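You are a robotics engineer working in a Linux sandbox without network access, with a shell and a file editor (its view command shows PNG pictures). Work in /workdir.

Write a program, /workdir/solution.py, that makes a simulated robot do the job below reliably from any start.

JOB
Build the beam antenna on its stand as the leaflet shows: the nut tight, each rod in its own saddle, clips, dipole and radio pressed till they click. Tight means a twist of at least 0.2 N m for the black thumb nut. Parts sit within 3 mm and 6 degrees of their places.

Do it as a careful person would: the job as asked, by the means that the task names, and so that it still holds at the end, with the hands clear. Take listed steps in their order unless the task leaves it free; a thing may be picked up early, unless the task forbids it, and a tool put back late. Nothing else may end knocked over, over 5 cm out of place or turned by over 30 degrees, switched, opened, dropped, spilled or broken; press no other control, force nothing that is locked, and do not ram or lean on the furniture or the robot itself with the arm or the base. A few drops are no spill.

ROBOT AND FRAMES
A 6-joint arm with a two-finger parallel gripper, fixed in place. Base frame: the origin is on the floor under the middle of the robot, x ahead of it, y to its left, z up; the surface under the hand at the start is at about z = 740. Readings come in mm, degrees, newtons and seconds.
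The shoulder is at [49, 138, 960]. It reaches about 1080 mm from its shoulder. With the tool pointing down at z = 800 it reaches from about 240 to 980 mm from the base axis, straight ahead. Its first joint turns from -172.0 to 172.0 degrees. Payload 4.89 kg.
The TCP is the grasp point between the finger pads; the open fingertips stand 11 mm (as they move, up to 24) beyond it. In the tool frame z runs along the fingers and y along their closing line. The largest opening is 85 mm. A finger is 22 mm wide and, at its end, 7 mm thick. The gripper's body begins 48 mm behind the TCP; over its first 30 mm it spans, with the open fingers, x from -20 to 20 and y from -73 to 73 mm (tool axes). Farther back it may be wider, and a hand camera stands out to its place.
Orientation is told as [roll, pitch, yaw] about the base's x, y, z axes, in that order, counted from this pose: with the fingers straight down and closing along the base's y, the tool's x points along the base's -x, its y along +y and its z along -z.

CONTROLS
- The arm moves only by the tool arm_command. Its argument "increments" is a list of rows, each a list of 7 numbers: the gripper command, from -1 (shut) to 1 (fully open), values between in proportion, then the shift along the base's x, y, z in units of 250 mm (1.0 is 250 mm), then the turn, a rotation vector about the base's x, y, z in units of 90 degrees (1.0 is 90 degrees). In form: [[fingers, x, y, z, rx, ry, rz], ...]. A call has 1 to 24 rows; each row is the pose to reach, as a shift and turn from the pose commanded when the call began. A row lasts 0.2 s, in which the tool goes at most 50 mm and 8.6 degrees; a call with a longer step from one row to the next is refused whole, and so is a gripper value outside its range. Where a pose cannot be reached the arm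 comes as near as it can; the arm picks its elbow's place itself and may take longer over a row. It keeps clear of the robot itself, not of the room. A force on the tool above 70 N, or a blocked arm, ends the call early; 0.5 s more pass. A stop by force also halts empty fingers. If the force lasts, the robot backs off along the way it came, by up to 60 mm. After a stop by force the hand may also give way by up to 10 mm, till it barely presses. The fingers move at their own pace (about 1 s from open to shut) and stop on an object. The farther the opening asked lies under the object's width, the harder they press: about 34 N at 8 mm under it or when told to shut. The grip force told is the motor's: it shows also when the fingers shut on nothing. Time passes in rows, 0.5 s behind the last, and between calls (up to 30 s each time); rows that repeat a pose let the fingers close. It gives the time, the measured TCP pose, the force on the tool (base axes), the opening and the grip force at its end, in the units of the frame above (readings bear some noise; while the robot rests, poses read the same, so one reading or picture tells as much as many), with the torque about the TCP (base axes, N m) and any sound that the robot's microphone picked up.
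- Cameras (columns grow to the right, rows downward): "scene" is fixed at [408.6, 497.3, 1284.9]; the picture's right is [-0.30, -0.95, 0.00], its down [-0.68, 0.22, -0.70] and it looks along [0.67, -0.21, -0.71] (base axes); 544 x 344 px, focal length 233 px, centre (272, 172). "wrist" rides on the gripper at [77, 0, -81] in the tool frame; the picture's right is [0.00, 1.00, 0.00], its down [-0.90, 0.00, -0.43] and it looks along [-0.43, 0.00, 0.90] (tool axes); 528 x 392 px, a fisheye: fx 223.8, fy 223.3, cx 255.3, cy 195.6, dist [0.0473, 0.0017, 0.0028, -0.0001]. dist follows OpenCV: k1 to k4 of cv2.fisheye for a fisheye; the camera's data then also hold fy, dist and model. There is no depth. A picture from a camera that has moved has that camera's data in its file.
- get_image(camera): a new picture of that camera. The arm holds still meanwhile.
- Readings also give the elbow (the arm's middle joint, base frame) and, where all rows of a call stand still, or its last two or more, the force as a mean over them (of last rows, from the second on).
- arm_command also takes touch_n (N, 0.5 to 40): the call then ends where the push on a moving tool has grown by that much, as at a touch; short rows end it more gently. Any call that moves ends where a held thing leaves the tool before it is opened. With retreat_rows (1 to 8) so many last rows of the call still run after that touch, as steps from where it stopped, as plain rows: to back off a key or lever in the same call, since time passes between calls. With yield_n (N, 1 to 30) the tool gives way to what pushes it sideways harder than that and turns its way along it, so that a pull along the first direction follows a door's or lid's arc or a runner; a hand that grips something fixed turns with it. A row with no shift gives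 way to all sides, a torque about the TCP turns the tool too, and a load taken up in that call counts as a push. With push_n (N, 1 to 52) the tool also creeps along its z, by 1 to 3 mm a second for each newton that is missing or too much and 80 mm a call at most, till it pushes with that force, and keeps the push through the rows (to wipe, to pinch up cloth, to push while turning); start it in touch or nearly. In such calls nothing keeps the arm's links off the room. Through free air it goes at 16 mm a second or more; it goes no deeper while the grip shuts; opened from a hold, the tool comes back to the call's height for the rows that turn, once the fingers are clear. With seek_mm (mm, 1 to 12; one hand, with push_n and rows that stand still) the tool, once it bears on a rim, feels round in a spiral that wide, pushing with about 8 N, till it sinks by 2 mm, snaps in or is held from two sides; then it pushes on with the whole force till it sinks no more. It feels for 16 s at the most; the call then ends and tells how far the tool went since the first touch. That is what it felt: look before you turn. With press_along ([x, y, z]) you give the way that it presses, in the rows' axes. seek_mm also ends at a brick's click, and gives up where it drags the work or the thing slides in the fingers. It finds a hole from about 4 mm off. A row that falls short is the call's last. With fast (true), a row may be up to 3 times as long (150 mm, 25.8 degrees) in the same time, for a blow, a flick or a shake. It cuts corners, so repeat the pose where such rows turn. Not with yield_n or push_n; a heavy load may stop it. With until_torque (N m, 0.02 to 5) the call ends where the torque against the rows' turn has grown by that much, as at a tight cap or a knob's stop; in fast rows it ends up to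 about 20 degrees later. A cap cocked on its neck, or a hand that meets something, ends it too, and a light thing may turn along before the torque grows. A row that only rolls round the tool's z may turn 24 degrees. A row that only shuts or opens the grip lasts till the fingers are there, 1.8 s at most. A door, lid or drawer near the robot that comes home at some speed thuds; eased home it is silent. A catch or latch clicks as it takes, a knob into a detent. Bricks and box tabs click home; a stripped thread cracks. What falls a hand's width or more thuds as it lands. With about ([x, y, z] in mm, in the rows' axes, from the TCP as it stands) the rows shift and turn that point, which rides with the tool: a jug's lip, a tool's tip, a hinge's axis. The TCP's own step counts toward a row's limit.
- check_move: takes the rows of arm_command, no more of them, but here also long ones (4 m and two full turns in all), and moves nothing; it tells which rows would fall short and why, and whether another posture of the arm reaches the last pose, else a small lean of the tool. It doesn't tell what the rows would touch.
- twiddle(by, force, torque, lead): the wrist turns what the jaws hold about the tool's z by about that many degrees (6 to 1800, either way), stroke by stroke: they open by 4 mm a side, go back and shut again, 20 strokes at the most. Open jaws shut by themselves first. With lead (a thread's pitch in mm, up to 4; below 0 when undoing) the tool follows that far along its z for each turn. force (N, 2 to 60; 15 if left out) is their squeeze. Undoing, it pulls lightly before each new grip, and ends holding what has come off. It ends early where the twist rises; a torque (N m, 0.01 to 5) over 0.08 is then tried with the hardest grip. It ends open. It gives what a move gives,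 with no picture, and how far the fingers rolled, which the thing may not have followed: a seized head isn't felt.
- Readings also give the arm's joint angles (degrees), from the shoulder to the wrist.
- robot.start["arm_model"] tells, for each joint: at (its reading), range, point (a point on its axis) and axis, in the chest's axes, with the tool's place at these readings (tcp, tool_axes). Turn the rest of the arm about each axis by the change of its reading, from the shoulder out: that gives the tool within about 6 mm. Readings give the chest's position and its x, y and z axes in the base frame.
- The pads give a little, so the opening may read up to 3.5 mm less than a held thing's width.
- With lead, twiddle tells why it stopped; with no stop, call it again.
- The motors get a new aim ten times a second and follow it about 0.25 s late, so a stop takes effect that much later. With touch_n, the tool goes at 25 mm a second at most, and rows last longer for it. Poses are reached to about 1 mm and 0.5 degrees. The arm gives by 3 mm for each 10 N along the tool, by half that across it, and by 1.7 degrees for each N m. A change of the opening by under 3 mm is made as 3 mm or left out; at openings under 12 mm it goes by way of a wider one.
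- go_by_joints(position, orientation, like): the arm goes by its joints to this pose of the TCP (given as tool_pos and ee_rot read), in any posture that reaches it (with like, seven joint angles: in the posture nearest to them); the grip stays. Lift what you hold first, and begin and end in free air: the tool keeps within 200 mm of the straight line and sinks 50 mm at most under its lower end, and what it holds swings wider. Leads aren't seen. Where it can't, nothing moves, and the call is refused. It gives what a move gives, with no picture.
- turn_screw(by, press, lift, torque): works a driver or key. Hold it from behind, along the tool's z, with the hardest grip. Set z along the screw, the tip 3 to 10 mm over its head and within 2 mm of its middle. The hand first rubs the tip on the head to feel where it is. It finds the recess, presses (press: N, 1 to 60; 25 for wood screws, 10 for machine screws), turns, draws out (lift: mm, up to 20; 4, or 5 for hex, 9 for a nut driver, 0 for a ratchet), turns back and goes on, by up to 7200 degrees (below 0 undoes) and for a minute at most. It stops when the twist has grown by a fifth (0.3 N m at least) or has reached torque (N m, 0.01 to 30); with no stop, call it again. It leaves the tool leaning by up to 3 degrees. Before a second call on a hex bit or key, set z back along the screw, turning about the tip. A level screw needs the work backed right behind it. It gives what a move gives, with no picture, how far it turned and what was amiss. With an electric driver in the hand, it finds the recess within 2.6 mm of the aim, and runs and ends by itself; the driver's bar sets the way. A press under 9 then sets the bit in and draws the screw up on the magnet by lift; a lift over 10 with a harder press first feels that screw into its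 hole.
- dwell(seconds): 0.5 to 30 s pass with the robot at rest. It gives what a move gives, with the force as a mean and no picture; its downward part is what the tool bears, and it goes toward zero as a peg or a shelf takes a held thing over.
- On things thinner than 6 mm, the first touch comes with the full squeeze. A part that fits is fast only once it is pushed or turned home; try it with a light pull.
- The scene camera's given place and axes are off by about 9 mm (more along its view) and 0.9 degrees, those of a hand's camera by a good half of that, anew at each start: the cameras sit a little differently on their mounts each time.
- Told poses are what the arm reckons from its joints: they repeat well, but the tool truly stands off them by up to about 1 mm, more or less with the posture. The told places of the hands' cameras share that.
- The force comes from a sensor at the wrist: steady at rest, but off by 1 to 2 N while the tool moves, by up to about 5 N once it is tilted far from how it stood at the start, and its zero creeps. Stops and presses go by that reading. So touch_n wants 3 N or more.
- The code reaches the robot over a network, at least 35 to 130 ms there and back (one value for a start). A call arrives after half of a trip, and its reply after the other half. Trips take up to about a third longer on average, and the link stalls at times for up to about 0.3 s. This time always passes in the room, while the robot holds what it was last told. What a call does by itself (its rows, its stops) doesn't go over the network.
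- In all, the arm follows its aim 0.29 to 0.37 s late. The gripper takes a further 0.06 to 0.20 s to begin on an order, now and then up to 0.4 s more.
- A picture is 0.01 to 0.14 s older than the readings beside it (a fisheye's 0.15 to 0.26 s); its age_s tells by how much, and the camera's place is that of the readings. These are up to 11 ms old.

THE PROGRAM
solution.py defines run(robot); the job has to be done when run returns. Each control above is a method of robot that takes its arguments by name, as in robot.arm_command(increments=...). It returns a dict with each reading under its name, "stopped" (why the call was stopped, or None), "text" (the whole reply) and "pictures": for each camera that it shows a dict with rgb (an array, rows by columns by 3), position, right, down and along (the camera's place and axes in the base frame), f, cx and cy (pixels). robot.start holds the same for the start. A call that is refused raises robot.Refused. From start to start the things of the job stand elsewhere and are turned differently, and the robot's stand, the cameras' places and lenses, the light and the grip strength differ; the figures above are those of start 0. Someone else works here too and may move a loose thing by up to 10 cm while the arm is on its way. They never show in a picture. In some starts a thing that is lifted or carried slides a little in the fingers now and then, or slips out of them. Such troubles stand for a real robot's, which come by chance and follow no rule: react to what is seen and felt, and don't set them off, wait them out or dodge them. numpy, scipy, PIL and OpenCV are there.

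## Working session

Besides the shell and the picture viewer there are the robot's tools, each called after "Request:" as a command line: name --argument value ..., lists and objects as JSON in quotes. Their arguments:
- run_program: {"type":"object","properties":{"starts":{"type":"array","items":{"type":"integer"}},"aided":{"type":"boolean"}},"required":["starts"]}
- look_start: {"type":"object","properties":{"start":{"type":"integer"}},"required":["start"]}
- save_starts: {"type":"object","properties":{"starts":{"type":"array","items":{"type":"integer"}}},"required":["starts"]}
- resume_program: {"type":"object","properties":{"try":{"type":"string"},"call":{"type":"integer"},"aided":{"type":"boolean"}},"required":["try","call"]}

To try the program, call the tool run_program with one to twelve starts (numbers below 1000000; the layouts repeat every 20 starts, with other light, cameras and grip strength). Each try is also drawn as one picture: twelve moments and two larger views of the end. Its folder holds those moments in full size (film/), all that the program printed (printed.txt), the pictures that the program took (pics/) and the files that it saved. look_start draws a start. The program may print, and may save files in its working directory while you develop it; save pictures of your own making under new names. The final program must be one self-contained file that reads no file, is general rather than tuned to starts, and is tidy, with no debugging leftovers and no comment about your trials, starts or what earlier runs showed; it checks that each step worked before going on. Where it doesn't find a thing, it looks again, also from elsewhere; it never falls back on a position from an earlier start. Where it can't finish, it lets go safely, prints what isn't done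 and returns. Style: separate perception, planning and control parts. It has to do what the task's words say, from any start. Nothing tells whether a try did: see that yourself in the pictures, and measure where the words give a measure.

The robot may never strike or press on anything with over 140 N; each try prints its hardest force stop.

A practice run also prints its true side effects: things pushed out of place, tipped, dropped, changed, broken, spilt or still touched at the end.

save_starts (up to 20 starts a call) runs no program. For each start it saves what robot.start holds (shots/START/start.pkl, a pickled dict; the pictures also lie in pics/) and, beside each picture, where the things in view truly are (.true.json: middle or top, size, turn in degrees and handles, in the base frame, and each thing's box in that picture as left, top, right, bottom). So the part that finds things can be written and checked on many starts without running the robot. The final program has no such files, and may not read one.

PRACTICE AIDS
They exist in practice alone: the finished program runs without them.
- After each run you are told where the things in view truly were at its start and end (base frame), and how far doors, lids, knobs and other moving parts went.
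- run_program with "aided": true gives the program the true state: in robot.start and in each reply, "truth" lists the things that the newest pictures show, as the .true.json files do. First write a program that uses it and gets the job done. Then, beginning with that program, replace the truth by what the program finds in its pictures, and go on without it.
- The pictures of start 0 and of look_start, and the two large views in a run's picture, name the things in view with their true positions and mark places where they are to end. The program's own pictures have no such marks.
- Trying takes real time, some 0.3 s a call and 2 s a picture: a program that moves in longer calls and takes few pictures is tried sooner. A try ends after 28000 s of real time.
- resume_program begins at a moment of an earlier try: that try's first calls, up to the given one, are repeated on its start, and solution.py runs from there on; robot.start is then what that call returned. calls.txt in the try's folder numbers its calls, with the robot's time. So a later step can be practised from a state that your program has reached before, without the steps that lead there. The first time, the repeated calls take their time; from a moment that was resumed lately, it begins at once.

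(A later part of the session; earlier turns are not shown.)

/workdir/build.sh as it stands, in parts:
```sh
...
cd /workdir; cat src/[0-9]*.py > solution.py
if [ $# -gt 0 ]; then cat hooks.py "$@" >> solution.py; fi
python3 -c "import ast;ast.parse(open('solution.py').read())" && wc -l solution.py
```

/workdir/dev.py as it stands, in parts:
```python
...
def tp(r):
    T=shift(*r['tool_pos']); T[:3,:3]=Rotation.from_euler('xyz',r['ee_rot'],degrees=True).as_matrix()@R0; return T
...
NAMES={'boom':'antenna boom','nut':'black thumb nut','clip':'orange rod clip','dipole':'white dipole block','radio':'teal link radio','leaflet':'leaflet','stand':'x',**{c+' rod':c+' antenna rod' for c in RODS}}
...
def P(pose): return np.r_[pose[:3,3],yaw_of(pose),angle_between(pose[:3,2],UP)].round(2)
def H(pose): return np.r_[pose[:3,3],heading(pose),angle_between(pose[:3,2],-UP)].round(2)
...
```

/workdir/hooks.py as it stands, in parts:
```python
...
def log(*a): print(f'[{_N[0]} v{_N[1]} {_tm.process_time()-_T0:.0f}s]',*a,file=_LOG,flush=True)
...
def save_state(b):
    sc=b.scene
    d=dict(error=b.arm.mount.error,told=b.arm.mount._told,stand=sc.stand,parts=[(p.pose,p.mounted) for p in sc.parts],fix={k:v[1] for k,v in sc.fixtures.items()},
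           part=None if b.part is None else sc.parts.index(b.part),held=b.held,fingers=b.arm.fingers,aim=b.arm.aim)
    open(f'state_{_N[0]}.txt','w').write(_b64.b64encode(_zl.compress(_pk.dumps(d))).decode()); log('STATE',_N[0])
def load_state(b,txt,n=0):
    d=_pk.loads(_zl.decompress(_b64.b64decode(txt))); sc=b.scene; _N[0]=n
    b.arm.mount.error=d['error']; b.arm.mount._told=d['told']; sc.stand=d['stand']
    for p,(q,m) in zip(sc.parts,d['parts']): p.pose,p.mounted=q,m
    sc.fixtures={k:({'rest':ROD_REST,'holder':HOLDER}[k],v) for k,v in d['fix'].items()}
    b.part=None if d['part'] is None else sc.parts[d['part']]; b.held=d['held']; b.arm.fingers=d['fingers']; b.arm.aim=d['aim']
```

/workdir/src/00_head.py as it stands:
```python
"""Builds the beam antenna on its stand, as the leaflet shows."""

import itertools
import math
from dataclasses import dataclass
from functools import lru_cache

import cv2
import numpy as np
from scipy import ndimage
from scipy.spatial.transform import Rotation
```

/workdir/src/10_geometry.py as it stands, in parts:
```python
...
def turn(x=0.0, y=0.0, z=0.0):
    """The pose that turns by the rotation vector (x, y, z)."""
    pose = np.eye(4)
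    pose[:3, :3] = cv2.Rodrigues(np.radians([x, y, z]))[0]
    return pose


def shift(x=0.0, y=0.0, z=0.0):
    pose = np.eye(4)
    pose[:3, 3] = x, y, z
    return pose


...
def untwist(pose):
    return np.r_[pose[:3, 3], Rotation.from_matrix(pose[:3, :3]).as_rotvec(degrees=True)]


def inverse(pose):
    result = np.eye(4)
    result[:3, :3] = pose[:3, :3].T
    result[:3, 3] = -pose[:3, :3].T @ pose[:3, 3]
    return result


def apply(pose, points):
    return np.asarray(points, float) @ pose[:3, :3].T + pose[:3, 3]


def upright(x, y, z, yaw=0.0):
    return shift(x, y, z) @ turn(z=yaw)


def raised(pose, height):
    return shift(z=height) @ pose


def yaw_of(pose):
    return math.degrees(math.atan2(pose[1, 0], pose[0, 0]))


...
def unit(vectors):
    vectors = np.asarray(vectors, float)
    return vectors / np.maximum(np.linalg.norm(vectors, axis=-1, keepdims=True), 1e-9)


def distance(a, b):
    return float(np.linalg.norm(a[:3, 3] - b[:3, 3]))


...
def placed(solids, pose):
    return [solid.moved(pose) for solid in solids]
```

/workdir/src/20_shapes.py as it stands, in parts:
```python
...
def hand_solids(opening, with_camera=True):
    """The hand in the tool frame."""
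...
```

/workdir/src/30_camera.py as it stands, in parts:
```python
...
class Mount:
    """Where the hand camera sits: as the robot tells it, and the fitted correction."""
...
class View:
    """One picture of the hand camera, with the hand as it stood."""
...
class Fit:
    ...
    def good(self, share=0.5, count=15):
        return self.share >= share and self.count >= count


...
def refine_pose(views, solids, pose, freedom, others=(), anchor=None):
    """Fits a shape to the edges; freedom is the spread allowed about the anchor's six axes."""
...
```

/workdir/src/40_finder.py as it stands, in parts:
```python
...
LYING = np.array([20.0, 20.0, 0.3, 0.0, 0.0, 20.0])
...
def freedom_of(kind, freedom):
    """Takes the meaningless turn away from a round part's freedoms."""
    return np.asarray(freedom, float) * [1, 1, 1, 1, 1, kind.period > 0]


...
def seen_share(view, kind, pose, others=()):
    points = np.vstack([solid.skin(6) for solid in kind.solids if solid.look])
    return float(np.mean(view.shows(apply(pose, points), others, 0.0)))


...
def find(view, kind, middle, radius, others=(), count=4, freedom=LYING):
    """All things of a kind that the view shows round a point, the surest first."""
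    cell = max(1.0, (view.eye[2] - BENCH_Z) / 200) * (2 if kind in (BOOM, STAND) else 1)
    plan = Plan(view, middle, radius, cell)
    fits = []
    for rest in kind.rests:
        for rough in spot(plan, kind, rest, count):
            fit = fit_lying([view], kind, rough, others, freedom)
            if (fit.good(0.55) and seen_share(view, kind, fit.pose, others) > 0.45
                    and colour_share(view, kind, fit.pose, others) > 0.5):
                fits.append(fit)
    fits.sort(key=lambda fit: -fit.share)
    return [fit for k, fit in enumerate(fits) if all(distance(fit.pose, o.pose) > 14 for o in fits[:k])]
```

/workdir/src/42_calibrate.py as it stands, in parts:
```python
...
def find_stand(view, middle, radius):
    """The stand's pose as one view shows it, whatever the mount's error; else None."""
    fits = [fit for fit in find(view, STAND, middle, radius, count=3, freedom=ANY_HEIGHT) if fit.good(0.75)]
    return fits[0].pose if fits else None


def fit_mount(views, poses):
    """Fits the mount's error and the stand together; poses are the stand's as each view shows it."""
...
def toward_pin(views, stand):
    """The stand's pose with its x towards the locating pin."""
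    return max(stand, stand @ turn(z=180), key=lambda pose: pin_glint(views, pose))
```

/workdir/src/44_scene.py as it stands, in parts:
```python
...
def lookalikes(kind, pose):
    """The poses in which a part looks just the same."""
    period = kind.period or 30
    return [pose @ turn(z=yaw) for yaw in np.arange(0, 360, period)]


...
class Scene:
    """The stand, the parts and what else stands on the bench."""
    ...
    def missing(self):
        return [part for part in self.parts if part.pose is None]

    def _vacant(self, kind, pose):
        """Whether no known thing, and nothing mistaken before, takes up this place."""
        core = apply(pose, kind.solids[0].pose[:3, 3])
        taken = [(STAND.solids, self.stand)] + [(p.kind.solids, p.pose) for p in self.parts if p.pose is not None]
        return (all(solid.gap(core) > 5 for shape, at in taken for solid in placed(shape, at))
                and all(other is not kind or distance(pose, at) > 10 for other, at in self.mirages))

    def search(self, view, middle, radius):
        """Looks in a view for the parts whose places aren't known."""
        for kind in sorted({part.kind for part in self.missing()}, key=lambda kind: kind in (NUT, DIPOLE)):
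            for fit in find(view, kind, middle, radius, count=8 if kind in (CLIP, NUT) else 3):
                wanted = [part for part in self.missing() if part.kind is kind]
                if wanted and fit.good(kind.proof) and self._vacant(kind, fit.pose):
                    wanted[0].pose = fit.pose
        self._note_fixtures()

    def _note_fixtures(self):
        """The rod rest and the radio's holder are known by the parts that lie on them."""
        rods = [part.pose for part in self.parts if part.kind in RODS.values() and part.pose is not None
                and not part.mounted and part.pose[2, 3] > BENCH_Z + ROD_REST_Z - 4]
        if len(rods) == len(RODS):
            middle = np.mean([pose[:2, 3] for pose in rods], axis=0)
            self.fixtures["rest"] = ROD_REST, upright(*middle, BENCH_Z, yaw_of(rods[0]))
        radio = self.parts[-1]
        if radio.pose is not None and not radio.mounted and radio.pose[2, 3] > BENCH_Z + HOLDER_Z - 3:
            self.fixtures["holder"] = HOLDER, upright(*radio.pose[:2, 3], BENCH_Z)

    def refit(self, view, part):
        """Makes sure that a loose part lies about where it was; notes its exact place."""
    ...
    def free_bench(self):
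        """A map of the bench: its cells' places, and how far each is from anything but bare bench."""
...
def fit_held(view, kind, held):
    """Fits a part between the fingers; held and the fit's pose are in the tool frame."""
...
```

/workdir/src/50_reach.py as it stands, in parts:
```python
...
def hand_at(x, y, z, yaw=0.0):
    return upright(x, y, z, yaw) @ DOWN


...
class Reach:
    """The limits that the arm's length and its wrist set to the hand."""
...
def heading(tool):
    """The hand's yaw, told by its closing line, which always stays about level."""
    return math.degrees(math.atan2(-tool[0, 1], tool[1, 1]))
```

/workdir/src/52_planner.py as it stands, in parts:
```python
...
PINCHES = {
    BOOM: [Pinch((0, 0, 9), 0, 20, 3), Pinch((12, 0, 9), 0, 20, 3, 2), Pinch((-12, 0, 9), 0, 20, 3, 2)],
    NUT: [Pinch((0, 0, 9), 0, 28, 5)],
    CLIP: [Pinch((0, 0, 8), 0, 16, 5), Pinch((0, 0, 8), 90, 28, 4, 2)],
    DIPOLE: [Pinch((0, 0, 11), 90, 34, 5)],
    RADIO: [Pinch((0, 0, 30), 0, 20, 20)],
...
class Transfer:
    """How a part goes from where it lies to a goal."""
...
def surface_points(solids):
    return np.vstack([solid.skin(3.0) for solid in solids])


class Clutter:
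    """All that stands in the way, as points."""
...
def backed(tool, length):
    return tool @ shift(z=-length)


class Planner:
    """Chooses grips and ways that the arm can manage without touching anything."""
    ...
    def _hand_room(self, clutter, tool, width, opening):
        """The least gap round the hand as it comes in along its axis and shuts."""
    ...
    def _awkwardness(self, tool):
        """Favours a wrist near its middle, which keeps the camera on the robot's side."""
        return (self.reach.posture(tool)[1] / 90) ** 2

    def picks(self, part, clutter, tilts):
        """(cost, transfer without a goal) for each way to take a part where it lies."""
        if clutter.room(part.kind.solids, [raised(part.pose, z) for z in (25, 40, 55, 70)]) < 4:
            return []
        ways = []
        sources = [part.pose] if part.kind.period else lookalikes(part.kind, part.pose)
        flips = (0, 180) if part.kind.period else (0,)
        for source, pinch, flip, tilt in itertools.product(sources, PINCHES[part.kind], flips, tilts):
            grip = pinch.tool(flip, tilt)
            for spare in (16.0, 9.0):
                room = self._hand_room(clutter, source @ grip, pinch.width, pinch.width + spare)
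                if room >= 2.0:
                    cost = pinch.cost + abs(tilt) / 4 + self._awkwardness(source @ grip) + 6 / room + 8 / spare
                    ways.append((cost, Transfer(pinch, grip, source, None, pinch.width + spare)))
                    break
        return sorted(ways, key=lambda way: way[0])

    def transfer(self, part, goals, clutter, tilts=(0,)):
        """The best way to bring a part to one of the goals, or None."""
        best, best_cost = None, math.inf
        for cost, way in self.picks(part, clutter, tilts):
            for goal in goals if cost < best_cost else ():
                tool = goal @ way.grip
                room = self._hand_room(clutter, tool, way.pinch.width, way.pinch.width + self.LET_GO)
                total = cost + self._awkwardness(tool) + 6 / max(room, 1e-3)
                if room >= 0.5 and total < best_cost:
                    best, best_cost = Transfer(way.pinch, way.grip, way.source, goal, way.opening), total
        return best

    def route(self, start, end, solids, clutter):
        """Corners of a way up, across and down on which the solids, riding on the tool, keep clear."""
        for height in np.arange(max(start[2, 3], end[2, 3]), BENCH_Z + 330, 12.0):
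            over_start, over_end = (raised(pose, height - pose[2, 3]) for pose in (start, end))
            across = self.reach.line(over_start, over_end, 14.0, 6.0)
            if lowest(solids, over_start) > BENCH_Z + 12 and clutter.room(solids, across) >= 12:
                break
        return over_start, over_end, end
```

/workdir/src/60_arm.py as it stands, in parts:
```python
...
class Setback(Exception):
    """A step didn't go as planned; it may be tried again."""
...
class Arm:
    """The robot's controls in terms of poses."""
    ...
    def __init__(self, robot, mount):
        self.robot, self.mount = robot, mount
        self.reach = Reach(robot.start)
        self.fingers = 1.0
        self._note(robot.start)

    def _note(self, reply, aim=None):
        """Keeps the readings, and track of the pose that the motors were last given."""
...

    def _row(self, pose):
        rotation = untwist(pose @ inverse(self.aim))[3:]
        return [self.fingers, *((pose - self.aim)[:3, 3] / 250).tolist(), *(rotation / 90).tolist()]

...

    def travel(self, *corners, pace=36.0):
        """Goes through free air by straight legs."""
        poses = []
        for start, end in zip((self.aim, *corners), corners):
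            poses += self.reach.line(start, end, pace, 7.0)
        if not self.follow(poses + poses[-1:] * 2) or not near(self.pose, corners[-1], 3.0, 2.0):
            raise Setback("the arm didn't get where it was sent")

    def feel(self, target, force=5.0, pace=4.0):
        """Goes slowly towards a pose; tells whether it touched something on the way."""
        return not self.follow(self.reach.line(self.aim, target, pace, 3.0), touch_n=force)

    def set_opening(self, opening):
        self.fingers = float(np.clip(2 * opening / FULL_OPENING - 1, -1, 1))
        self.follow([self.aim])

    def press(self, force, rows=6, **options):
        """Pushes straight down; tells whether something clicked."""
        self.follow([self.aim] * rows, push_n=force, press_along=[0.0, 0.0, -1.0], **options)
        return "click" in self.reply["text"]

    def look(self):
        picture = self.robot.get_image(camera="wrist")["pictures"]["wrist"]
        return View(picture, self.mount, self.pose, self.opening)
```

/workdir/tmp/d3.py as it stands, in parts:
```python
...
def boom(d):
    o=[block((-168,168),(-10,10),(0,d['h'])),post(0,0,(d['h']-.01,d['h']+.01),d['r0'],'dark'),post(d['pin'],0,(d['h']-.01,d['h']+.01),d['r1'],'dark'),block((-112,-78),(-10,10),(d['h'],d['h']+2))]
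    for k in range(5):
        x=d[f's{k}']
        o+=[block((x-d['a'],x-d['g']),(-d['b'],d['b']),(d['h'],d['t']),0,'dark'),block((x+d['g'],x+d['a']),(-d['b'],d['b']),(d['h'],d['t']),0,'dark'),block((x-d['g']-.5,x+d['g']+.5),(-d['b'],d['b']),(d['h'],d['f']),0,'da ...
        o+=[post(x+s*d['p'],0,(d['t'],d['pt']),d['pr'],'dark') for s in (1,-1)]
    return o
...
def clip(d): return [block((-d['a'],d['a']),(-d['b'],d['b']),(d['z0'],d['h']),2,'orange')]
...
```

```bash
cd /workdir; python3 - <<'E'
p='src/44_scene.py'; s=open(p).read()
a=s.index('    def search(self'); b=s.index('    def _note_fixtures')
s=s[:a]+'''    def forget_loose_parts(self):
        self.overviews = []
        for part in self.parts:
            if not part.mounted:
                part.pose = None

    def search(self, views):
        """Looks in these views for the parts whose places aren't known."""
        for kind in sorted({part.kind for part in self.missing()}, key=lambda kind: kind in (NUT, DIPOLE)):
            for view in views:
                wanted = [part for part in self.missing() if part.kind is kind]
                for part, pose in zip(wanted, self._sightings(view, kind) if wanted else ()):
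                    part.pose = pose
        self._note_fixtures()

    def _sightings(self, view, kind):
        """Poses at which a view shows a thing of this kind, and the other overviews agree."""
        fits = []
        for fit in find(view, kind, view.tool[:2, 3], 360, count=10 if kind in (CLIP, NUT) else 3):
            if fit.good(kind.proof - 0.15) and self._vacant(kind, fit.pose):
                screens = self.screens((), fit.pose[:3, 3])
                witnesses = [other for other in self.overviews if other is view or (
                    unit(other.eye - fit.pose[:3, 3])[2] > 0.65 and seen_share(other, kind, fit.pose, screens) > 0.7)]
                if len(witnesses) > 1:
                    fits.append(refine_pose(witnesses, kind.solids, fit.pose, freedom_of(kind, LYING), screens))
        for fit in sorted(fits, key=lambda fit: -fit.share):
            if fit.good(kind.proof - 0.1) and self._vacant(kind, fit.pose):
                yield fit.pose

'''+s[b:]
open(p,'w').write(s)
p='src/40_finder.py'; s=open(p).read()
s=s.replace('''    fits.sort(key=lambda fit: -fit.share)
    return [fit for k, fit in enumerate(fits) if all(distance(fit.pose, o.pose) > 14 for o in fits[:k])]
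''','''    return sorted(fits, key=lambda fit: -fit.share)
''')
open(p,'w').write(s)

p='src/52_planner.py'; s=open(p).read()
a=s.index('    def picks(self'); b=s.index('    def transfer(')
s=s[:a]+'''    def picks(self, kind, pose, clutter, tilts=(0,), least=2.0):
        """(cost, transfer without a goal) for each way to take a part that lies at a pose."""
        ways = []
        sources, flips = ([pose], (0, 180)) if kind.period else (lookalikes(kind, pose), (0,))
        for source, pinch, flip, tilt in itertools.product(sources, PINCHES[kind], flips, tilts):
            grip = pinch.tool(flip, tilt)
            tool = source @ grip
            way_out = [backed(tool, length) @ inverse(grip) for length in (25, 40, 55, 70, 85)]
            for spare in (16.0, 9.0):
                room = self._hand_room(clutter, tool, pinch.width, pinch.width + spare)
                if room >= least and clutter.room(kind.solids, way_out) >= least + 2:
                    cost = pinch.cost + abs(tilt) / 4 + self._awkwardness(tool) + 6 / room + 8 / spare
                    ways.append((cost, Transfer(pinch, grip, source, None, pinch.width + spare)))
                    break
        return sorted(ways, key=lambda way: way[0])

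'''+s[b:]
s=s.replace('self.picks(part, clutter, tilts)','self.picks(part.kind, part.pose, clutter, tilts)')
s=s.replace('''    def route(self''','''    def shut_in(self, scene):
        """The loose parts that couldn't be taken in their turn, with the earlier ones mounted."""
        found = []
        for turn_number, part in enumerate(scene.parts):
            if not part.mounted and part is not scene.boom:
                earlier = scene.parts[:turn_number]
                things = scene.things([part, *earlier]) + [(p.kind.solids, scene.goal(p)) for p in earlier]
                if not self.picks(part.kind, part.pose, Clutter(things), least=3.0):
                    found.append(part)
        return found

    def parking(self, scene, part):
        """The nearest place on the bare bench where a part stays easy to take, or None."""
        xy, room = scene.free_bench()
        clutter = Clutter(scene.things([part]) + [(p.kind.solids, scene.goal(p)) for p in scene.parts])
        crowd = cKDTree(clutter.points[:, :2])
        rest = part.kind.rests[-1]
        outline = apply(rest, surface_points(tuple(part.kind.solids)))[::7]
        spots = xy[::4, ::4][room[::4, ::4] > 35]
        for spot in sorted(spots, key=lambda spot: np.linalg.norm(spot - part.pose[:2, 3])):
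            for yaw in yaw_of(part.pose) + np.array([0, 45, -45, 90]):
                pose = upright(*spot, BENCH_Z, yaw)
                points = apply(pose, outline)[:, :2]
                cells = np.clip(np.rint((points - xy[0, 0]) / scene.MAP_CELL).astype(int), 0, len(xy) - 1)
                if (room[cells[:, 1], cells[:, 0]].min() > 20 and crowd.query(points)[0].min() > 32
                        and self.picks(part.kind, pose @ rest, clutter, least=8.0)):
                    return pose @ rest
        return None

    def route(self''')
open(p,'w').write(s)
p='src/00_head.py'; s=open(p).read()
s=s.replace('from scipy.spatial.transform','from scipy.spatial import cKDTree\nfrom scipy.spatial.transform')
open(p,'w').write(s)

p='src/60_arm.py'; s=open(p).read()
a=s.index('    def _row(self'); b=s.index('    def travel(')
s=s[:a]+'''    def _row(self, pose, opening):
        rotation = untwist(pose @ inverse(self.aim))[3:]
        fingers = float(np.clip(2 * opening / FULL_OPENING - 1, -1, 1))
        return [fingers, *((pose - self.aim)[:3, 3] / 250).tolist(), *(rotation / 90).tolist()]

    def follow(self, poses, openings=None, **options):
        """Runs through poses, a row each; tells whether nothing stopped the arm."""
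        steps = list(zip(poses, openings or [self.asked_opening] * len(poses)))
        for first in range(0, len(steps), self.ROWS):
            batch = steps[first:first + self.ROWS]
            reply = self.robot.arm_command(increments=[self._row(*step) for step in batch], **options)
            self.asked_opening = batch[-1][1]
            if self._note(reply, None if "push_n" in options else batch[-1][0])["stopped"]:
                return False
        return True

'''+s[b:]
s=s.replace('self.fingers = 1.0','self.asked_opening = FULL_OPENING')
s=s.replace('''        self.fingers = float(np.clip(2 * opening / FULL_OPENING - 1, -1, 1))
        self.follow([self.aim])
''','''        self.follow([self.aim], [opening])
''')
s=s.replace('''    def look(self):''','''    def twiddle(self, **options):
        self._note(self.robot.twiddle(**options))
        self.asked_opening = self.opening
        return self.reply

    def look(self):''')
open(p,'w').write(s)
s=open('hooks.py').read()
s=s.replace('fingers=b.arm.fingers','fingers=b.arm.asked_opening').replace("b.arm.fingers=d['fingers']","b.arm.asked_opening=d['fingers']")
open('hooks.py','w').write(s)
E
cat > src/70_job.py <<'E'
# ----------------------------------------------------------------------------
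# Control: the job.
# ----------------------------------------------------------------------------

OVERVIEW_Z = BENCH_Z + 310
OVERVIEWS = ((570, 0), (570, 400), (780, 330), (780, 0), (440, 220), (640, -220), (600, 580), (860, 170))
CALIBRATION = ((-90, 210, 80), (-90, 120, 0), (0, 120, 0), (90, 120, 0), (90, 210, 80), (0, 230, -110))
TILTS = (0, 15, -15, 30, -30, 45, -45, 60, -60)

# How far above its seat a part first meets the stud, pegs or hole; the force that brings it home.
FITS = {BOOM: (24.0, 8.0), NUT: (8.0, 4.0), CLIP: (6.0, 30.0), DIPOLE: (7.0, 30.0), RADIO: (9.0, 30.0),
        **{rod: (11.0, 4.0) for rod in RODS.values()}}
NUT_PITCH = 1.0
NUT_STROKE = 76.0            # longer strokes would sweep the fingers into the saddles
NUT_TORQUE = 0.35


class Builder:
    """Finds the parts and puts them together."""

    def __init__(self, robot):
        self.arm = Arm(robot, Mount())
        self.scene = Scene()
        self.planner = Planner(self.arm.reach)
        self.part = None     # the part in the hand,
        self.held = None     # its pose in the tool frame,
        self.width = None    # and its width between the fingers

    def go(self, target):
        """Takes the hand, with what it holds, to a pose by a clear way."""
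        solids = hand_solids(self.arm.opening)
        if self.part:
            solids += placed(self.part.kind.solids, self.held)
        clutter = Clutter(self.scene.things([self.part]))
        self.arm.travel(*self.planner.route(self.arm.aim, target, solids, clutter))

    def overview(self, x, y):
        arm = self.arm
        arm.travel(raised(arm.aim, OVERVIEW_Z - arm.aim[2, 3]), hand_at(x, y, OVERVIEW_Z), pace=45)
        self.scene.overviews.append(arm.look())
        return self.scene.overviews[-1]

    def survey(self):
        """Looks over the bench till the stand and all loose parts are found."""
        scene = self.scene
        scene.forget_loose_parts()
        views = []
        for count, spot in enumerate(OVERVIEWS, 1):
            views.append(self.overview(*spot))
            if count >= 4 and (scene.stand is not None or self.calibrate()):
                scene.search(views)
                views = []
                if not scene.missing():
                    return

    def calibrate(self):
        """Looks at the stand from several sides and heights, to learn its place and the camera's."""
        sightings = [(view, find_stand(view, view.tool[:2, 3], 380)) for view in self.scene.overviews]
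        sightings = [(view, pose) for view, pose in sightings if pose is not None]
        if not sightings:
            return False
        views = [view for view, _ in sightings]
        stand = fit_mount(views, [pose for _, pose in sightings]).pose
        for yaw, height, aside in CALIBRATION:
            self.arm.travel(hand_at(*stand[:2, 3], BENCH_Z + height, yaw) @ shift(-35, aside), pace=45)
            view = self.arm.look()
            pose = find_stand(view, stand[:2, 3], 80)
            if pose is not None:
                poses = [stand] * len(views) + [pose]
                views.append(view)
                stand = fit_mount(views, poses).pose
        if len(views) >= 5:
            self.scene.stand = toward_pin(views, stand)
        log('calib',len(sightings),len(views),self.arm.mount.error,P(stand))
        return self.scene.stand is not None

    def pick(self, part, way):
        arm, scene = self.arm, self.scene
        part.pose = way.source
        arm.set_opening(way.opening)
        self.go(backed(part.pose @ way.grip, Planner.LOOK_BACK))
        if not scene.refit(arm.look(), part):
            raise Setback("it has gone")
        log('refit',part.kind.name,P(part.pose),'was',P(way.source))
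        tool = part.pose @ way.grip
        arm.travel(backed(tool, 28), pace=15)
        if arm.feel(tool):
            raise Setback("touch")
        arm.set_opening(way.pinch.width - 10)
        if abs(arm.opening - way.pinch.width + 1.0) > 3.0:
            raise Setback("grip")
        miss = (inverse(tool) @ arm.pose)[:3, 3] * (1, 0, 1)
        self.part, self.held, self.width = part, inverse(way.grip @ shift(*miss)), way.pinch.width
        arm.feel(backed(arm.aim, 16), 12)

    def let_go(self, pose):
        arm = self.arm
        self.part.pose, self.part = pose, None
        arm.set_opening(self.width + Planner.LET_GO)
        arm.travel(backed(arm.aim, 12), backed(arm.aim, Planner.LOOK_BACK), pace=15)

    def park(self, part):
        spot = self.planner.parking(self.scene, part)
        way = self.planner.transfer(part, lookalikes(part.kind, spot), Clutter(self.scene.things([part])), TILTS)
        log('PARK',part.kind.name,P(part.pose),P(spot))
        self.pick(part, way)
        tool = way.goal @ inverse(self.held)
        self.go(raised(tool, 12))
        self.arm.feel(raised(tool, -2), 3, pace=2)
        self.let_go(way.goal)

    def line_up(self, part, goal, height):
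        arm, scene = self.arm, self.scene
        self.go(raised(goal, height) @ inverse(self.held))
        view = arm.look()
        fit = fit_held(view, part.kind, self.held)
        log('held',untwist(inverse(self.held)@fit.pose),fit.share,fit.count)
        self.held = fit.pose
        screens = placed(part.kind.solids, view.tool @ self.held)
        if part is scene.boom:
            fit = refine_pose([view], STAND.solids, scene.stand, (1, 1, 0.3, 0, 0, 0.3), screens)
            log('stand',untwist(inverse(scene.stand)@fit.pose),fit.share,fit.count)
            return fit.pose @ inverse(scene.stand) @ goal
        fit = refine_pose([view], BOOM.solids, scene.boom.pose, (1, 1, 0.3, 0, 0, 0.5),
                          screens + scene.screens([part, scene.boom], goal[:3, 3], 250))
        log('boom',untwist(inverse(scene.boom.pose)@fit.pose),fit.share,fit.count)
        return fit.pose @ inverse(scene.boom.pose) @ goal

    def gap(self, goal):
        """How far the held part stands above a pose."""
        gap=(self.arm.pose @ self.held)[2, 3] - goal[2, 3]
        log('gap',round(gap,2),'off',(self.arm.pose @ self.held-goal)[:2,3])
        return gap

    def mount(self, part):
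        arm, scene = self.arm, self.scene
        log('MOUNT',part.kind.name); save_state(self)
        goals = lookalikes(part.kind, scene.goal(part))
        if part.kind is NUT:
            goals = [scene.goal(part) @ turn(z=yaw + NUT_STROKE / 2) for yaw in (0, 180)]
        clutter = Clutter(scene.things([part]))
        way = self.planner.transfer(part, goals, clutter) or self.planner.transfer(part, goals, clutter, TILTS[:5])
        self.pick(part, way)
        lead, force = FITS[part.kind]
        goal = self.line_up(part, way.goal, lead + 12)
        tool = goal @ inverse(self.held)
        arm.travel(raised(tool, lead + 3), pace=5)
        save_state(self)
        arm.feel(raised(tool, -2), 4, pace=2)
        self.gap(goal)
        arm.press(min(force, 8), rows=4)
        if self.gap(goal) > lead - 2:
            arm.press(min(force, 8), seek_mm=3)
            self.gap(goal)
        if force > 8:
            for push in (14, 22, 30, 38):
                click = arm.press(push, rows=8)
                self.gap(goal)
                if click:
                    break
        if part.kind is NUT:
            self.screw_down(goal)
        else:
            arm.press(1.5, rows=5)
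        self.let_go(goal)
        part.mounted = True
        view = arm.look()
        fit = refine_pose([view], part.kind.solids, goal, freedom_of(part.kind, (2, 2, 1, 0, 1, 3)), scene.screens([part], goal[:3, 3]))
        log('placed',untwist(inverse(goal)@fit.pose),fit.share,fit.count)
        if part.kind in (BOOM, NUT):
            fit = refine_pose([view], BOOM.solids, scene.boom.pose, (1, 1, 0.1, 0, 0, 2), scene.screens([scene.boom], goal[:3, 3]))
            scene.boom.pose = fit.pose
            log('boom now',P(fit.pose))

    def screw_down(self, goal):
        """Runs the nut down in short strokes with a light grip, then tightens it."""
        arm = self.arm
        height = self.gap(goal)
        start = raised(arm.pose, -height)
        lead = NUT_PITCH * NUT_STROKE / 360
        for _ in range(40):
            turning = [raised(start, max(height - lead * k / 4, 0)) @ turn(z=NUT_STROKE * k / 4) for k in range(5)]
            if not arm.follow(turning[1:], until_torque=0.08):
                break
            height -= lead
            back = [raised(pose, turning[-1][2, 3] - pose[2, 3]) for pose in reversed(turning)]
            arm.follow(back + back[-1:] * 2, [self.width + 6] * 6 + [self.width - 4])
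        save_state(self)
        arm.set_opening(self.width + 6)
        arm.travel(start)
        arm.twiddle(by=NUT_STROKE, lead=NUT_PITCH, torque=NUT_TORQUE)

    def build(self):
        self.survey()
        for p in self.scene.parts: log(p.kind.name,None if p.pose is None else P(p.pose))
        for part in self.planner.shut_in(self.scene):
            self.park(part)
        for part in self.scene.parts:
            self.mount(part)
        self.overview(*self.scene.stand[:2, 3])


def run(robot):
    Builder(robot).build()
E
echo > tmp/none.py; ./build.sh tmp/none.py
cat > tmp/plan_test.py <<'E'
exec(open('/workdir/dev.py').read())
import time
LAY=pickle.load(open('tmp/lay.pkl','rb'))
def scene_of(s):
    L=LAY[s]; sc=Scene(); x,y=L['stand'][:2,3]; sc.stand=upright(round((x-20)/50)*50+20,round((y-40)/50)*50+40,740,-90)
    T=list(L['things'])
    for p in sc.parts:
        t=[t for t in T if t['name']==NAMES[p.kind.name]][0]; T.remove(t)
        p.pose=upright(*t['centre'][:2],740,t['yaw'])@p.kind.rests[0]
    sc._note_fixtures()
    for k in (0,1):
        a,r=pickle.load(open(f'runs/00{5 if s<10 else 6}_start{s}/sv{k}.pkl','rb')); sc.overviews.append(View(r['pictures']['wrist'],Mount(),tp(a),85))
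    return sc
pl=Planner(Reach(pickle.load(open('shots/0/start.pkl','rb'))))
for s in map(int,sys.argv[1:]):
    t0=time.time(); sc=scene_of(s); out=[]
    for p in pl.shut_in(sc):
        spot=pl.parking(sc,p)
        w=spot is not None and pl.transfer(p,lookalikes(p.kind,spot),Clutter(sc.things([p])),TILTS[:1])
        out.append(f'P:{p.kind.name[:4]}{"" if w else "!!"}>{distance(p.pose,spot):.0f}' if spot is not None else 'NOSPOT'); p.pose=spot if spot is not None else p.pose
    for p in sc.parts:
        goals=lookalikes(p.kind,sc.goal(p))
        if p.kind is NUT: goals=[sc.goal(p)@turn(z=y+NUT_STROKE/2) for y in (0,180)]
        c=Clutter(sc.things([p])); w=pl.transfer(p,goals,c) or pl.transfer(p,goals,c,TILTS[:5])
        out.append(p.kind.name[:2]+('!!' if not w else f'{heading(w.source@w.grip):.0f}>{heading(w.goal@w.grip):.0f}'+('t' if H(w.goal@w.grip)[4]>1 else '')+('*' if w.pinch.cost else '')))
        p.pose=sc.goal(p); p.mounted=True
    print(s,*out,'%.0fs'%(time.time()-t0),flush=True)
E
export OMP_NUM_THREADS=1; (python3 tmp/plan_test.py 0 1 2 3 4 5 6 7 8 9 > tmp/o1 2>&1 & python3 tmp/plan_test.py 10 11 12 13 14 15 16 17 18 19 > tmp/o2 2>&1; wait); cat tmp/o1 tmp/o2
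```

```text
1436 solution.py
0 P:clip>171 P:dipo>195 bo99>90 nu7>-52 re38>-0 ye38>-0 gr38>-0 bl38>-0 pu38>-0 cl-22>-0* cl110>90 cl22>-0* cl17>-0* cl-2>-0* di-62>-0 ra-3>30 6s
1 P:clip>103 P:clip>157 P:clip>124 P:clip>176 bo88>90 nu-6>-52 re-0>-0 ye-0>-0 gr-0>-0 bl-0>-0 pu-0>-0 cl102>90 cl12>-0* cl-9>-0* cl26>-0* cl-2>-0* di-4>-0 ra9>30 6s
2 P:yell>216 P:clip>78 P:dipo>205 bo88>90* nu8>-52 re-27>-0 ye18>-0 gr-27>-0 bl-27>-0 pu-27>-0 cl-36>-0* cl23>-0* cl-5>-0* cl93>90 cl63>90 di-50>-0 ra9>30 5s
3 P:clip>235 P:clip>235 P:clip>279 P:clip>262 bo89>90 nu-21>-52 re-1>-0 ye-1>-0 gr-1>-0 bl-1>-0 pu-1>-0 cl17>-0* cl84>90 cl86>90 cl-15>-0* cl-3>-0* di-96>-0 ra-7>30 5s
4 P:nut>80 P:yell>218 P:blue>218 P:purp>186 P:clip>267 P:clip>313 bo78>90 nu21>-52 re-26>-0 ye-26>-0 gr-26>-0 bl64>-0 pu-71>-0 cl24>-0* cl-9>-0* cl95>90 cl-16>-0* cl-2>-0* di-81>-0 ra6>30 7s
5 P:clip>146 P:clip>65 P:clip>61 P:dipo>165 bo90>90 nu29>-52 re-26>-0 ye-26>-0 gr-26>-0 bl-26>-0 pu-26>-0 cl101>90 cl23>-0* cl-24>-0* cl-12>-0* cl57>90 di-25>-0 ra-18>30 6s
6 P:clip>58 P:clip>79 P:clip>61 P:clip>55 bo82>90 nu-7>-52 re-0>-0 ye-0>-0 gr-0>-0 bl-0>-0 pu-0>-0 cl-2>-0* cl108>90 cl15>-0* cl-23>-0* cl70>90 di82>-0 ra-3>30 5s
7 P:clip>65 P:clip>69 P:clip>148 P:clip>97 P:dipo>165 bo89>90 nu15>-52 re-18>-0 ye-18>-0 gr-18>-0 bl-18>-0 pu-18>-0 cl75>90 cl-53>90 cl-3>-0* cl25>-0* cl19>-0* di-69>-0 ra4>30 5s
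8 P:yell>208 P:blue>232 P:clip>100 P:clip>61 P:clip>168 bo89>90 nu-16>-52 re-8>-0 ye-53>-0 gr-8>-0 bl-8>-0 pu-8>-0 cl68>90 cl109>90 cl13>-0* cl22>-0* cl-38>90 di-97>-0 ra17>30 8s
9 P:nut>127 P:yell>252 P:clip>82 P:clip>75 bo98>90t nu-7>-52 re11>-0t ye-79>-0 gr11>-0 bl11>-0 pu11>-0 cl84>-90t cl86>90 cl28>90 cl-2>-0* cl-4>-0* di61>-0 ra11>30 9s
10 P:nut>85 P:clip>108 P:clip>307 P:clip>287 P:clip>286 P:dipo>207 bo90>90t nu-13>-52 re24>-0 ye24>-0 gr24>-0 bl24>-0 pu24>-0 cl29>-0* cl28>-0* cl-54>90 cl18>90 cl-1>-0* di-60>-0 ra-26>30 9s
11 P:nut>101 P:clip>103 P:clip>70 P:clip>72 P:clip>79 P:clip>74 bo96>90 nu-37>-52 re33>-0 ye33>-0 gr33>-0 bl33>-0 pu33>-0 cl-11>90 cl-16>-0* cl27>-0* cl-13>-0* cl35>-0* di-1>-0 ra-16>30 9s
12 P:nut>121 P:clip>59 P:clip>204 P:clip>54 bo82>90 nu-7>-52 re8>-0 ye8>-0 gr8>-0 bl8>-0 pu8>-0 cl29>-0* cl14>90 cl76>90 cl11>-0* cl-10>-0* di-8>-0 ra7>30 8s
13 P:clip>369 P:clip>199 P:clip>315 bo92>90 nu-10>-52 re21>-0 ye21>-0 gr21>-0 bl21>-0 pu21>-0 cl69>-0* cl117>90 cl-63>90 cl-84>90 cl-10>-0* di-93>-0 ra-7>30 7s
14 P:yell>205 P:clip>92 P:clip>93 bo99>90 nu1>-52 re-10>-0 ye-10>-0 gr-10>-0 bl-10>-0 pu-10>-0 cl86>90 cl18>-0* cl99>90 cl16>-0* cl16>-0* di69>-0 ra3>30 6s
15 P:clip>103 P:clip>162 P:clip>85 bo87>90 nu-26>-52 re14>-0 ye14>-0 gr14>-0 bl14>-0 pu14>-0 cl22>90 cl-13>90 cl93>90 cl26>-0* cl19>-0* di-85>-0 ra-1>30 5s
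16 P:clip>193 P:clip>66 P:clip>150 bo103>90 nu3>-52 re18>-0 ye18>-0 gr18>-0 bl18>-0 pu18>-0 cl52>90 cl-25>-0* cl36>-0* cl29>-0* cl38>-0* di-45>-0 ra12>30 6s
17 P:clip>85 P:clip>110 P:clip>77 bo103>90 nu2>-52 re-19>-0 ye-19>-0 gr-19>-0 bl-19>-0 pu-19>-0 cl-32>-0* cl110>90 cl-19>90 cl14>-0* cl67>90 di-93>-0 ra3>30 6s
18 P:clip>202 P:clip>252 bo83>90 nu8>-52 re-5>-0 ye-5>-0 gr-5>-0 bl-5>-0 pu-5>-0 cl102>90 cl90>90 cl-56>90 cl-63>90 cl34>-0* di-75>-0 ra1>30 5s
19 P:clip>113 P:clip>125 P:dipo>123 bo81>90 nu-4>-52 re-20>-0 ye-20>-0 gr-20>-0 bl-20>-0 pu-20>-0 cl112>90 cl33>-0* cl22>-0* cl108>90 cl9>-0* di-4>-0 ra-4>30 6s
```

Request:
run_program --starts '[0,4,9,16]' --aided true

```text
start 0: the program ran to its end; ended at 712 s after 363 calls; force stops 0; side effects: none; picture: runs/012_start0/film.png
truly, at the start (base frame, mm): antenna boom middle [811.0, 306.0, 755.0], turned -81.0 degrees; red antenna rod middle [634.0, 73.0, 759.0], turned -52.0 degrees; yellow antenna rod middle [568.0, 158.0, 759.0], turned -52.0 degrees; green antenna rod middle [656.0, 44.0, 759.0], turned -52.0 degrees; blue antenna rod middle [590.0, 130.0, 759.0], turned -52.0 degrees; purple antenna rod middle [612.0, 101.0, 759.0], turned -52.0 degrees; black thumb nut middle [591.0, 401.0, 747.0], turned -23.0 degrees; orange rod clip middle [636.0, 565.0, 747.0], turned -112.0 degrees; orange rod clip middle [568.0, 477.0, 747.0], turned -70.0 degrees; orange rod clip middle [549.0, 534.0, 747.0], turned -68.0 degrees; orange rod clip middle [511.0, 463.0, 747.0], turned -73.0 degrees; orange rod clip middle [513.0, 277.0, 747.0], turned -92.0 degrees; white dipole block middle [676.0, 293.0, 750.0], turned 73.0 degrees; teal link radio middle [923.0, 115.0, 773.0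], turned -123.0 degrees; rod rest middle [612.0, 101.0, 750.0], turned -52.0 degrees
truly, at the end (base frame, mm): antenna boom middle [670.0, 390.0, 809.0], turned -90.0 degrees; red antenna rod middle [671.0, 540.0, 814.0], turned -90.0 degrees; yellow antenna rod middle [670.0, 430.0, 814.0], turned -90.0 degrees; green antenna rod middle [670.0, 348.0, 814.0], turned -90.0 degrees; blue antenna rod middle [670.0, 294.0, 814.0], turned -90.0 degrees; purple antenna rod middle [670.0, 240.0, 814.0], turned -90.0 degrees; black thumb nut middle [670.0, 390.0, 816.0], turned -137.0 degrees; orange rod clip middle [670.0, 348.0, 825.0], turned -90.0 degrees; orange rod clip middle [670.0, 240.0, 825.0], turned -90.0 degrees; orange rod clip middle [670.0, 294.0, 825.0], turned -90.0 degrees; orange rod clip middle [670.0, 430.0, 825.0], turned -90.0 degrees; orange rod clip middle [671.0, 540.0, 825.0], turned -90.0 degrees; white dipole block middle [670.0, 485.0, 822.0], turned 90.0 degrees; teal link radio middle [797.0, 525.0, 750.0], turned 29.0 degrees; leaflet middle [1007.0, 379.0, 873.0], turned -85.0 degrees; rod rest middle [612.0, 101.0, 750.0], turned -52.0 degrees

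start 4: the program crashed; ended at 198 s after 98 calls; force stops 0; side effects: ba nut is still touched; picture: runs/012_start4/film.png
truly, at the start (base frame, mm): antenna boom middle [841.0, 379.0, 755.0], turned -102.0 degrees; red antenna rod middle [626.0, 173.0, 759.0], turned -116.0 degrees; yellow antenna rod middle [673.0, 270.0, 759.0], turned -116.0 degrees; green antenna rod middle [611.0, 141.0, 759.0], turned -116.0 degrees; blue antenna rod middle [657.0, 238.0, 759.0], turned -116.0 degrees; purple antenna rod middle [642.0, 206.0, 759.0], turned -116.0 degrees; black thumb nut middle [707.0, 468.0, 747.0], turned -39.0 degrees; orange rod clip middle [543.0, 535.0, 747.0], turned -66.0 degrees; orange rod clip middle [578.0, 376.0, 747.0], turned -99.0 degrees; orange rod clip middle [637.0, 470.0, 747.0], turned -85.0 degrees; orange rod clip middle [544.0, 439.0, 747.0], turned -106.0 degrees; orange rod clip middle [514.0, 328.0, 747.0], turned -92.0 degrees; white dipole block middle [774.0, 36.0, 750.0], turned 9.0 degrees; teal link radio middle [910.0, 91.0, 773.0], turned -84.0 degrees; rod rest middle [642.0, 205.0, 750.0], turned -116.0 degrees
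truly, at the end (base frame, mm): antenna boom middle [670.0, 390.0, 810.0], turned -90.0 degrees; red antenna rod middle [626.0, 173.0, 759.0], turned -116.0 degrees; yellow antenna rod middle [850.0, 170.0, 746.0], turned -71.0 degrees; green antenna rod middle [611.0, 141.0, 759.0], turned -116.0 degrees; blue antenna rod middle [642.0, 59.0, 746.0], turned -116.0 degrees; purple antenna rod middle [642.0, 206.0, 759.0], turned -116.0 degrees; black thumb nut middle [670.0, 390.0, 822.0], turned 131.0 degrees; orange rod clip middle [543.0, 535.0, 747.0], turned -66.0 degrees; orange rod clip middle [546.0, 266.0, 747.0], turned -98.0 degrees; orange rod clip middle [787.0, 457.0, 747.0], turned -84.0 degrees; orange rod clip middle [544.0, 439.0, 747.0], turned -106.0 degrees; orange rod clip middle [514.0, 328.0, 747.0], turned -92.0 degrees; white dipole block middle [774.0, 36.0, 750.0], turned 9.0 degrees; rod rest middle [642.0, 205.0, 750.0], turned -116.0 degrees; leaflet middle [1044.0, 373.0, 873.0], turned -82.0 degrees; plug stand middle [910.0, 91.0, 748.0], turned -84.0 degrees
Traceback (most recent call last):
  File "solution.py", line 1393, in run
    Builder(robot).build()
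    ~~~~~~~~~~~~~~~~~~~~^^
  File "solution.py", line 1388, in build
    self.mount(part)
    ~~~~~~~~~~^^^^^^
  File "solution.py", line 1351, in mount
    self.screw_down(goal)
    ~~~~~~~~~~~~~~~^^^^^^
  File "solution.py", line 1372, in screw_down
    if not arm.follow(turning[1:], until_torque=0.08):
           ~~~~~~~~~~^^^^^^^^^^^^^^^^^^^^^^^^^^^^^^^^
  File "solution.py", line 1154, in follow
    reply = self.robot.arm_command(increments=[self._row(*step) for step in batch], **options)
  File "solution.py", line 1407, in f
    r=getattr(s.r,n)(**k); _N[0]+=1
Refused: row 1 steps farther than a row can; nothing moved

start 9: the program crashed; ended at 654 s after 343 calls; force stops 0; side effects: ba link is still touched; picture: runs/012_start9/film.png
truly, at the start (base frame, mm): antenna boom middle [876.0, 433.0, 755.0], turned -82.0 degrees; red antenna rod middle [717.0, 181.0, 759.0], turned -79.0 degrees; yellow antenna rod middle [696.0, 287.0, 759.0], turned -79.0 degrees; green antenna rod middle [724.0, 145.0, 759.0], turned -79.0 degrees; blue antenna rod middle [703.0, 251.0, 759.0], turned -79.0 degrees; purple antenna rod middle [710.0, 216.0, 759.0], turned -79.0 degrees; black thumb nut middle [779.0, 349.0, 747.0], turned -157.0 degrees; orange rod clip middle [708.0, 551.0, 747.0], turned -96.0 degrees; orange rod clip middle [649.0, 543.0, 747.0], turned -94.0 degrees; orange rod clip middle [696.0, 368.0, 747.0], turned -107.0 degrees; orange rod clip middle [617.0, 479.0, 747.0], turned -92.0 degrees; orange rod clip middle [657.0, 393.0, 747.0], turned -94.0 degrees; white dipole block middle [801.0, 13.0, 750.0], turned 151.0 degrees; teal link radio middle [919.0, 90.0, 773.0], turned -79.0 degrees
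truly, at the end (base frame, mm): antenna boom middle [770.0, 440.0, 809.0], turned -89.0 degrees; red antenna rod middle [767.0, 589.0, 814.0], turned -89.0 degrees; yellow antenna rod middle [769.0, 479.0, 814.0], turned -89.0 degrees; green antenna rod middle [771.0, 398.0, 814.0], turned -89.0 degrees; blue antenna rod middle [771.0, 344.0, 814.0], turned -89.0 degrees; purple antenna rod middle [772.0, 290.0, 814.0], turned -89.0 degrees; black thumb nut middle [770.0, 440.0, 818.0], turned 180.0 degrees; orange rod clip middle [772.0, 290.0, 825.0], turned -90.0 degrees; orange rod clip middle [769.0, 480.0, 825.0], turned -87.0 degrees; orange rod clip middle [771.0, 344.0, 826.0], turned -89.0 degrees; orange rod clip middle [767.0, 590.0, 825.0], turned -88.0 degrees; orange rod clip middle [770.0, 398.0, 825.0], turned -89.0 degrees; white dipole block middle [768.0, 535.0, 822.0], turned 91.0 degrees; teal link radio middle [768.0, 534.0, 866.0], turned -49.0 degrees; rod rest middle [709.0, 217.0, 750.0], turned -79.0 degrees; leaflet middle [1119.0, 341.0, 873.0], turned -98.0 degrees
Traceback (most recent call last):
  File "solution.py", line 1393, in run
    Builder(robot).build()
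    ~~~~~~~~~~~~~~~~~~~~^^
  File "solution.py", line 1388, in build
    self.mount(part)
    ~~~~~~~~~~^^^^^^
  File "solution.py", line 1336, in mount
    arm.travel(raised(tool, lead + 3), pace=5)
    ~~~~~~~~~~^^^^^^^^^^^^^^^^^^^^^^^^^^^^^^^^
  File "solution.py", line 1166, in travel
    raise Setback("the arm didn't get where it was sent")
<run_path>.Setback: the arm didn't get where it was sent

start 16: the program crashed; ended at 110 s after 50 calls; force stops 0; side effects: none; picture: runs/012_start16/film.png
truly, at the start (base frame, mm): antenna boom middle [871.0, 401.0, 755.0], turned -77.0 degrees; red antenna rod middle [709.0, 22.0, 759.0], turned -72.0 degrees; yellow antenna rod middle [676.0, 125.0, 759.0], turned -72.0 degrees; green antenna rod middle [720.0, -12.0, 759.0], turned -72.0 degrees; blue antenna rod middle [687.0, 91.0, 759.0], turned -72.0 degrees; purple antenna rod middle [698.0, 57.0, 759.0], turned -72.0 degrees; black thumb nut middle [773.0, 295.0, 747.0], turned -57.0 degrees; orange rod clip middle [660.0, 498.0, 747.0], turned -128.0 degrees; orange rod clip middle [599.0, 543.0, 747.0], turned -115.0 degrees; orange rod clip middle [654.0, 297.0, 747.0], turned -54.0 degrees; orange rod clip middle [626.0, 355.0, 747.0], turned -61.0 degrees; orange rod clip middle [578.0, 425.0, 747.0], turned -52.0 degrees; white dipole block middle [890.0, -8.0, 750.0], turned 45.0 degrees; teal link radio middle [862.0, 129.0, 773.0], turned -108.0 degrees; rod rest middle [698.0, 56.0, 750.0], turned -72.0 degrees
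truly, at the end (base frame, mm): antenna boom middle [871.0, 401.0, 755.0], turned -77.0 degrees; red antenna rod middle [709.0, 22.0, 759.0], turned -72.0 degrees; yellow antenna rod middle [676.0, 125.0, 759.0], turned -72.0 degrees; green antenna rod middle [720.0, -12.0, 759.0], turned -72.0 degrees; blue antenna rod middle [687.0, 91.0, 759.0], turned -72.0 degrees; purple antenna rod middle [698.0, 57.0, 759.0], turned -72.0 degrees; black thumb nut middle [773.0, 295.0, 747.0], turned -57.0 degrees; orange rod clip middle [598.0, 469.0, 747.0], turned -130.0 degrees; orange rod clip middle [599.0, 543.0, 747.0], turned -115.0 degrees; orange rod clip middle [578.0, 425.0, 747.0], turned -52.0 degrees; white dipole block middle [890.0, -8.0, 750.0], turned 45.0 degrees; teal link radio middle [862.0, 129.0, 773.0], turned -108.0 degrees; plug stand middle [862.0, 129.0, 748.0], turned -108.0 degrees; leaflet middle [1069.0, 366.0, 873.0], turned -86.0 degrees; rod rest middle [698.0, 56.0, 750.0], turned -72.0 degrees
Traceback (most recent call last):
  File "solution.py", line 1393, in run
    Builder(robot).build()
    ~~~~~~~~~~~~~~~~~~~~^^
  File "solution.py", line 1386, in build
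    self.park(part)
    ~~~~~~~~~^^^^^^
  File "solution.py", line 1295, in park
    self.pick(part, way)
    ~~~~~~~~~^^^^^^^^^^^
  File "solution.py", line 1280, in pick
    raise Setback("grip")
<run_path>.Setback: grip
```

```bash
cd /workdir; ls runs | tail -4
```

```text
012_start0
012_start16
012_start4
012_start9
```

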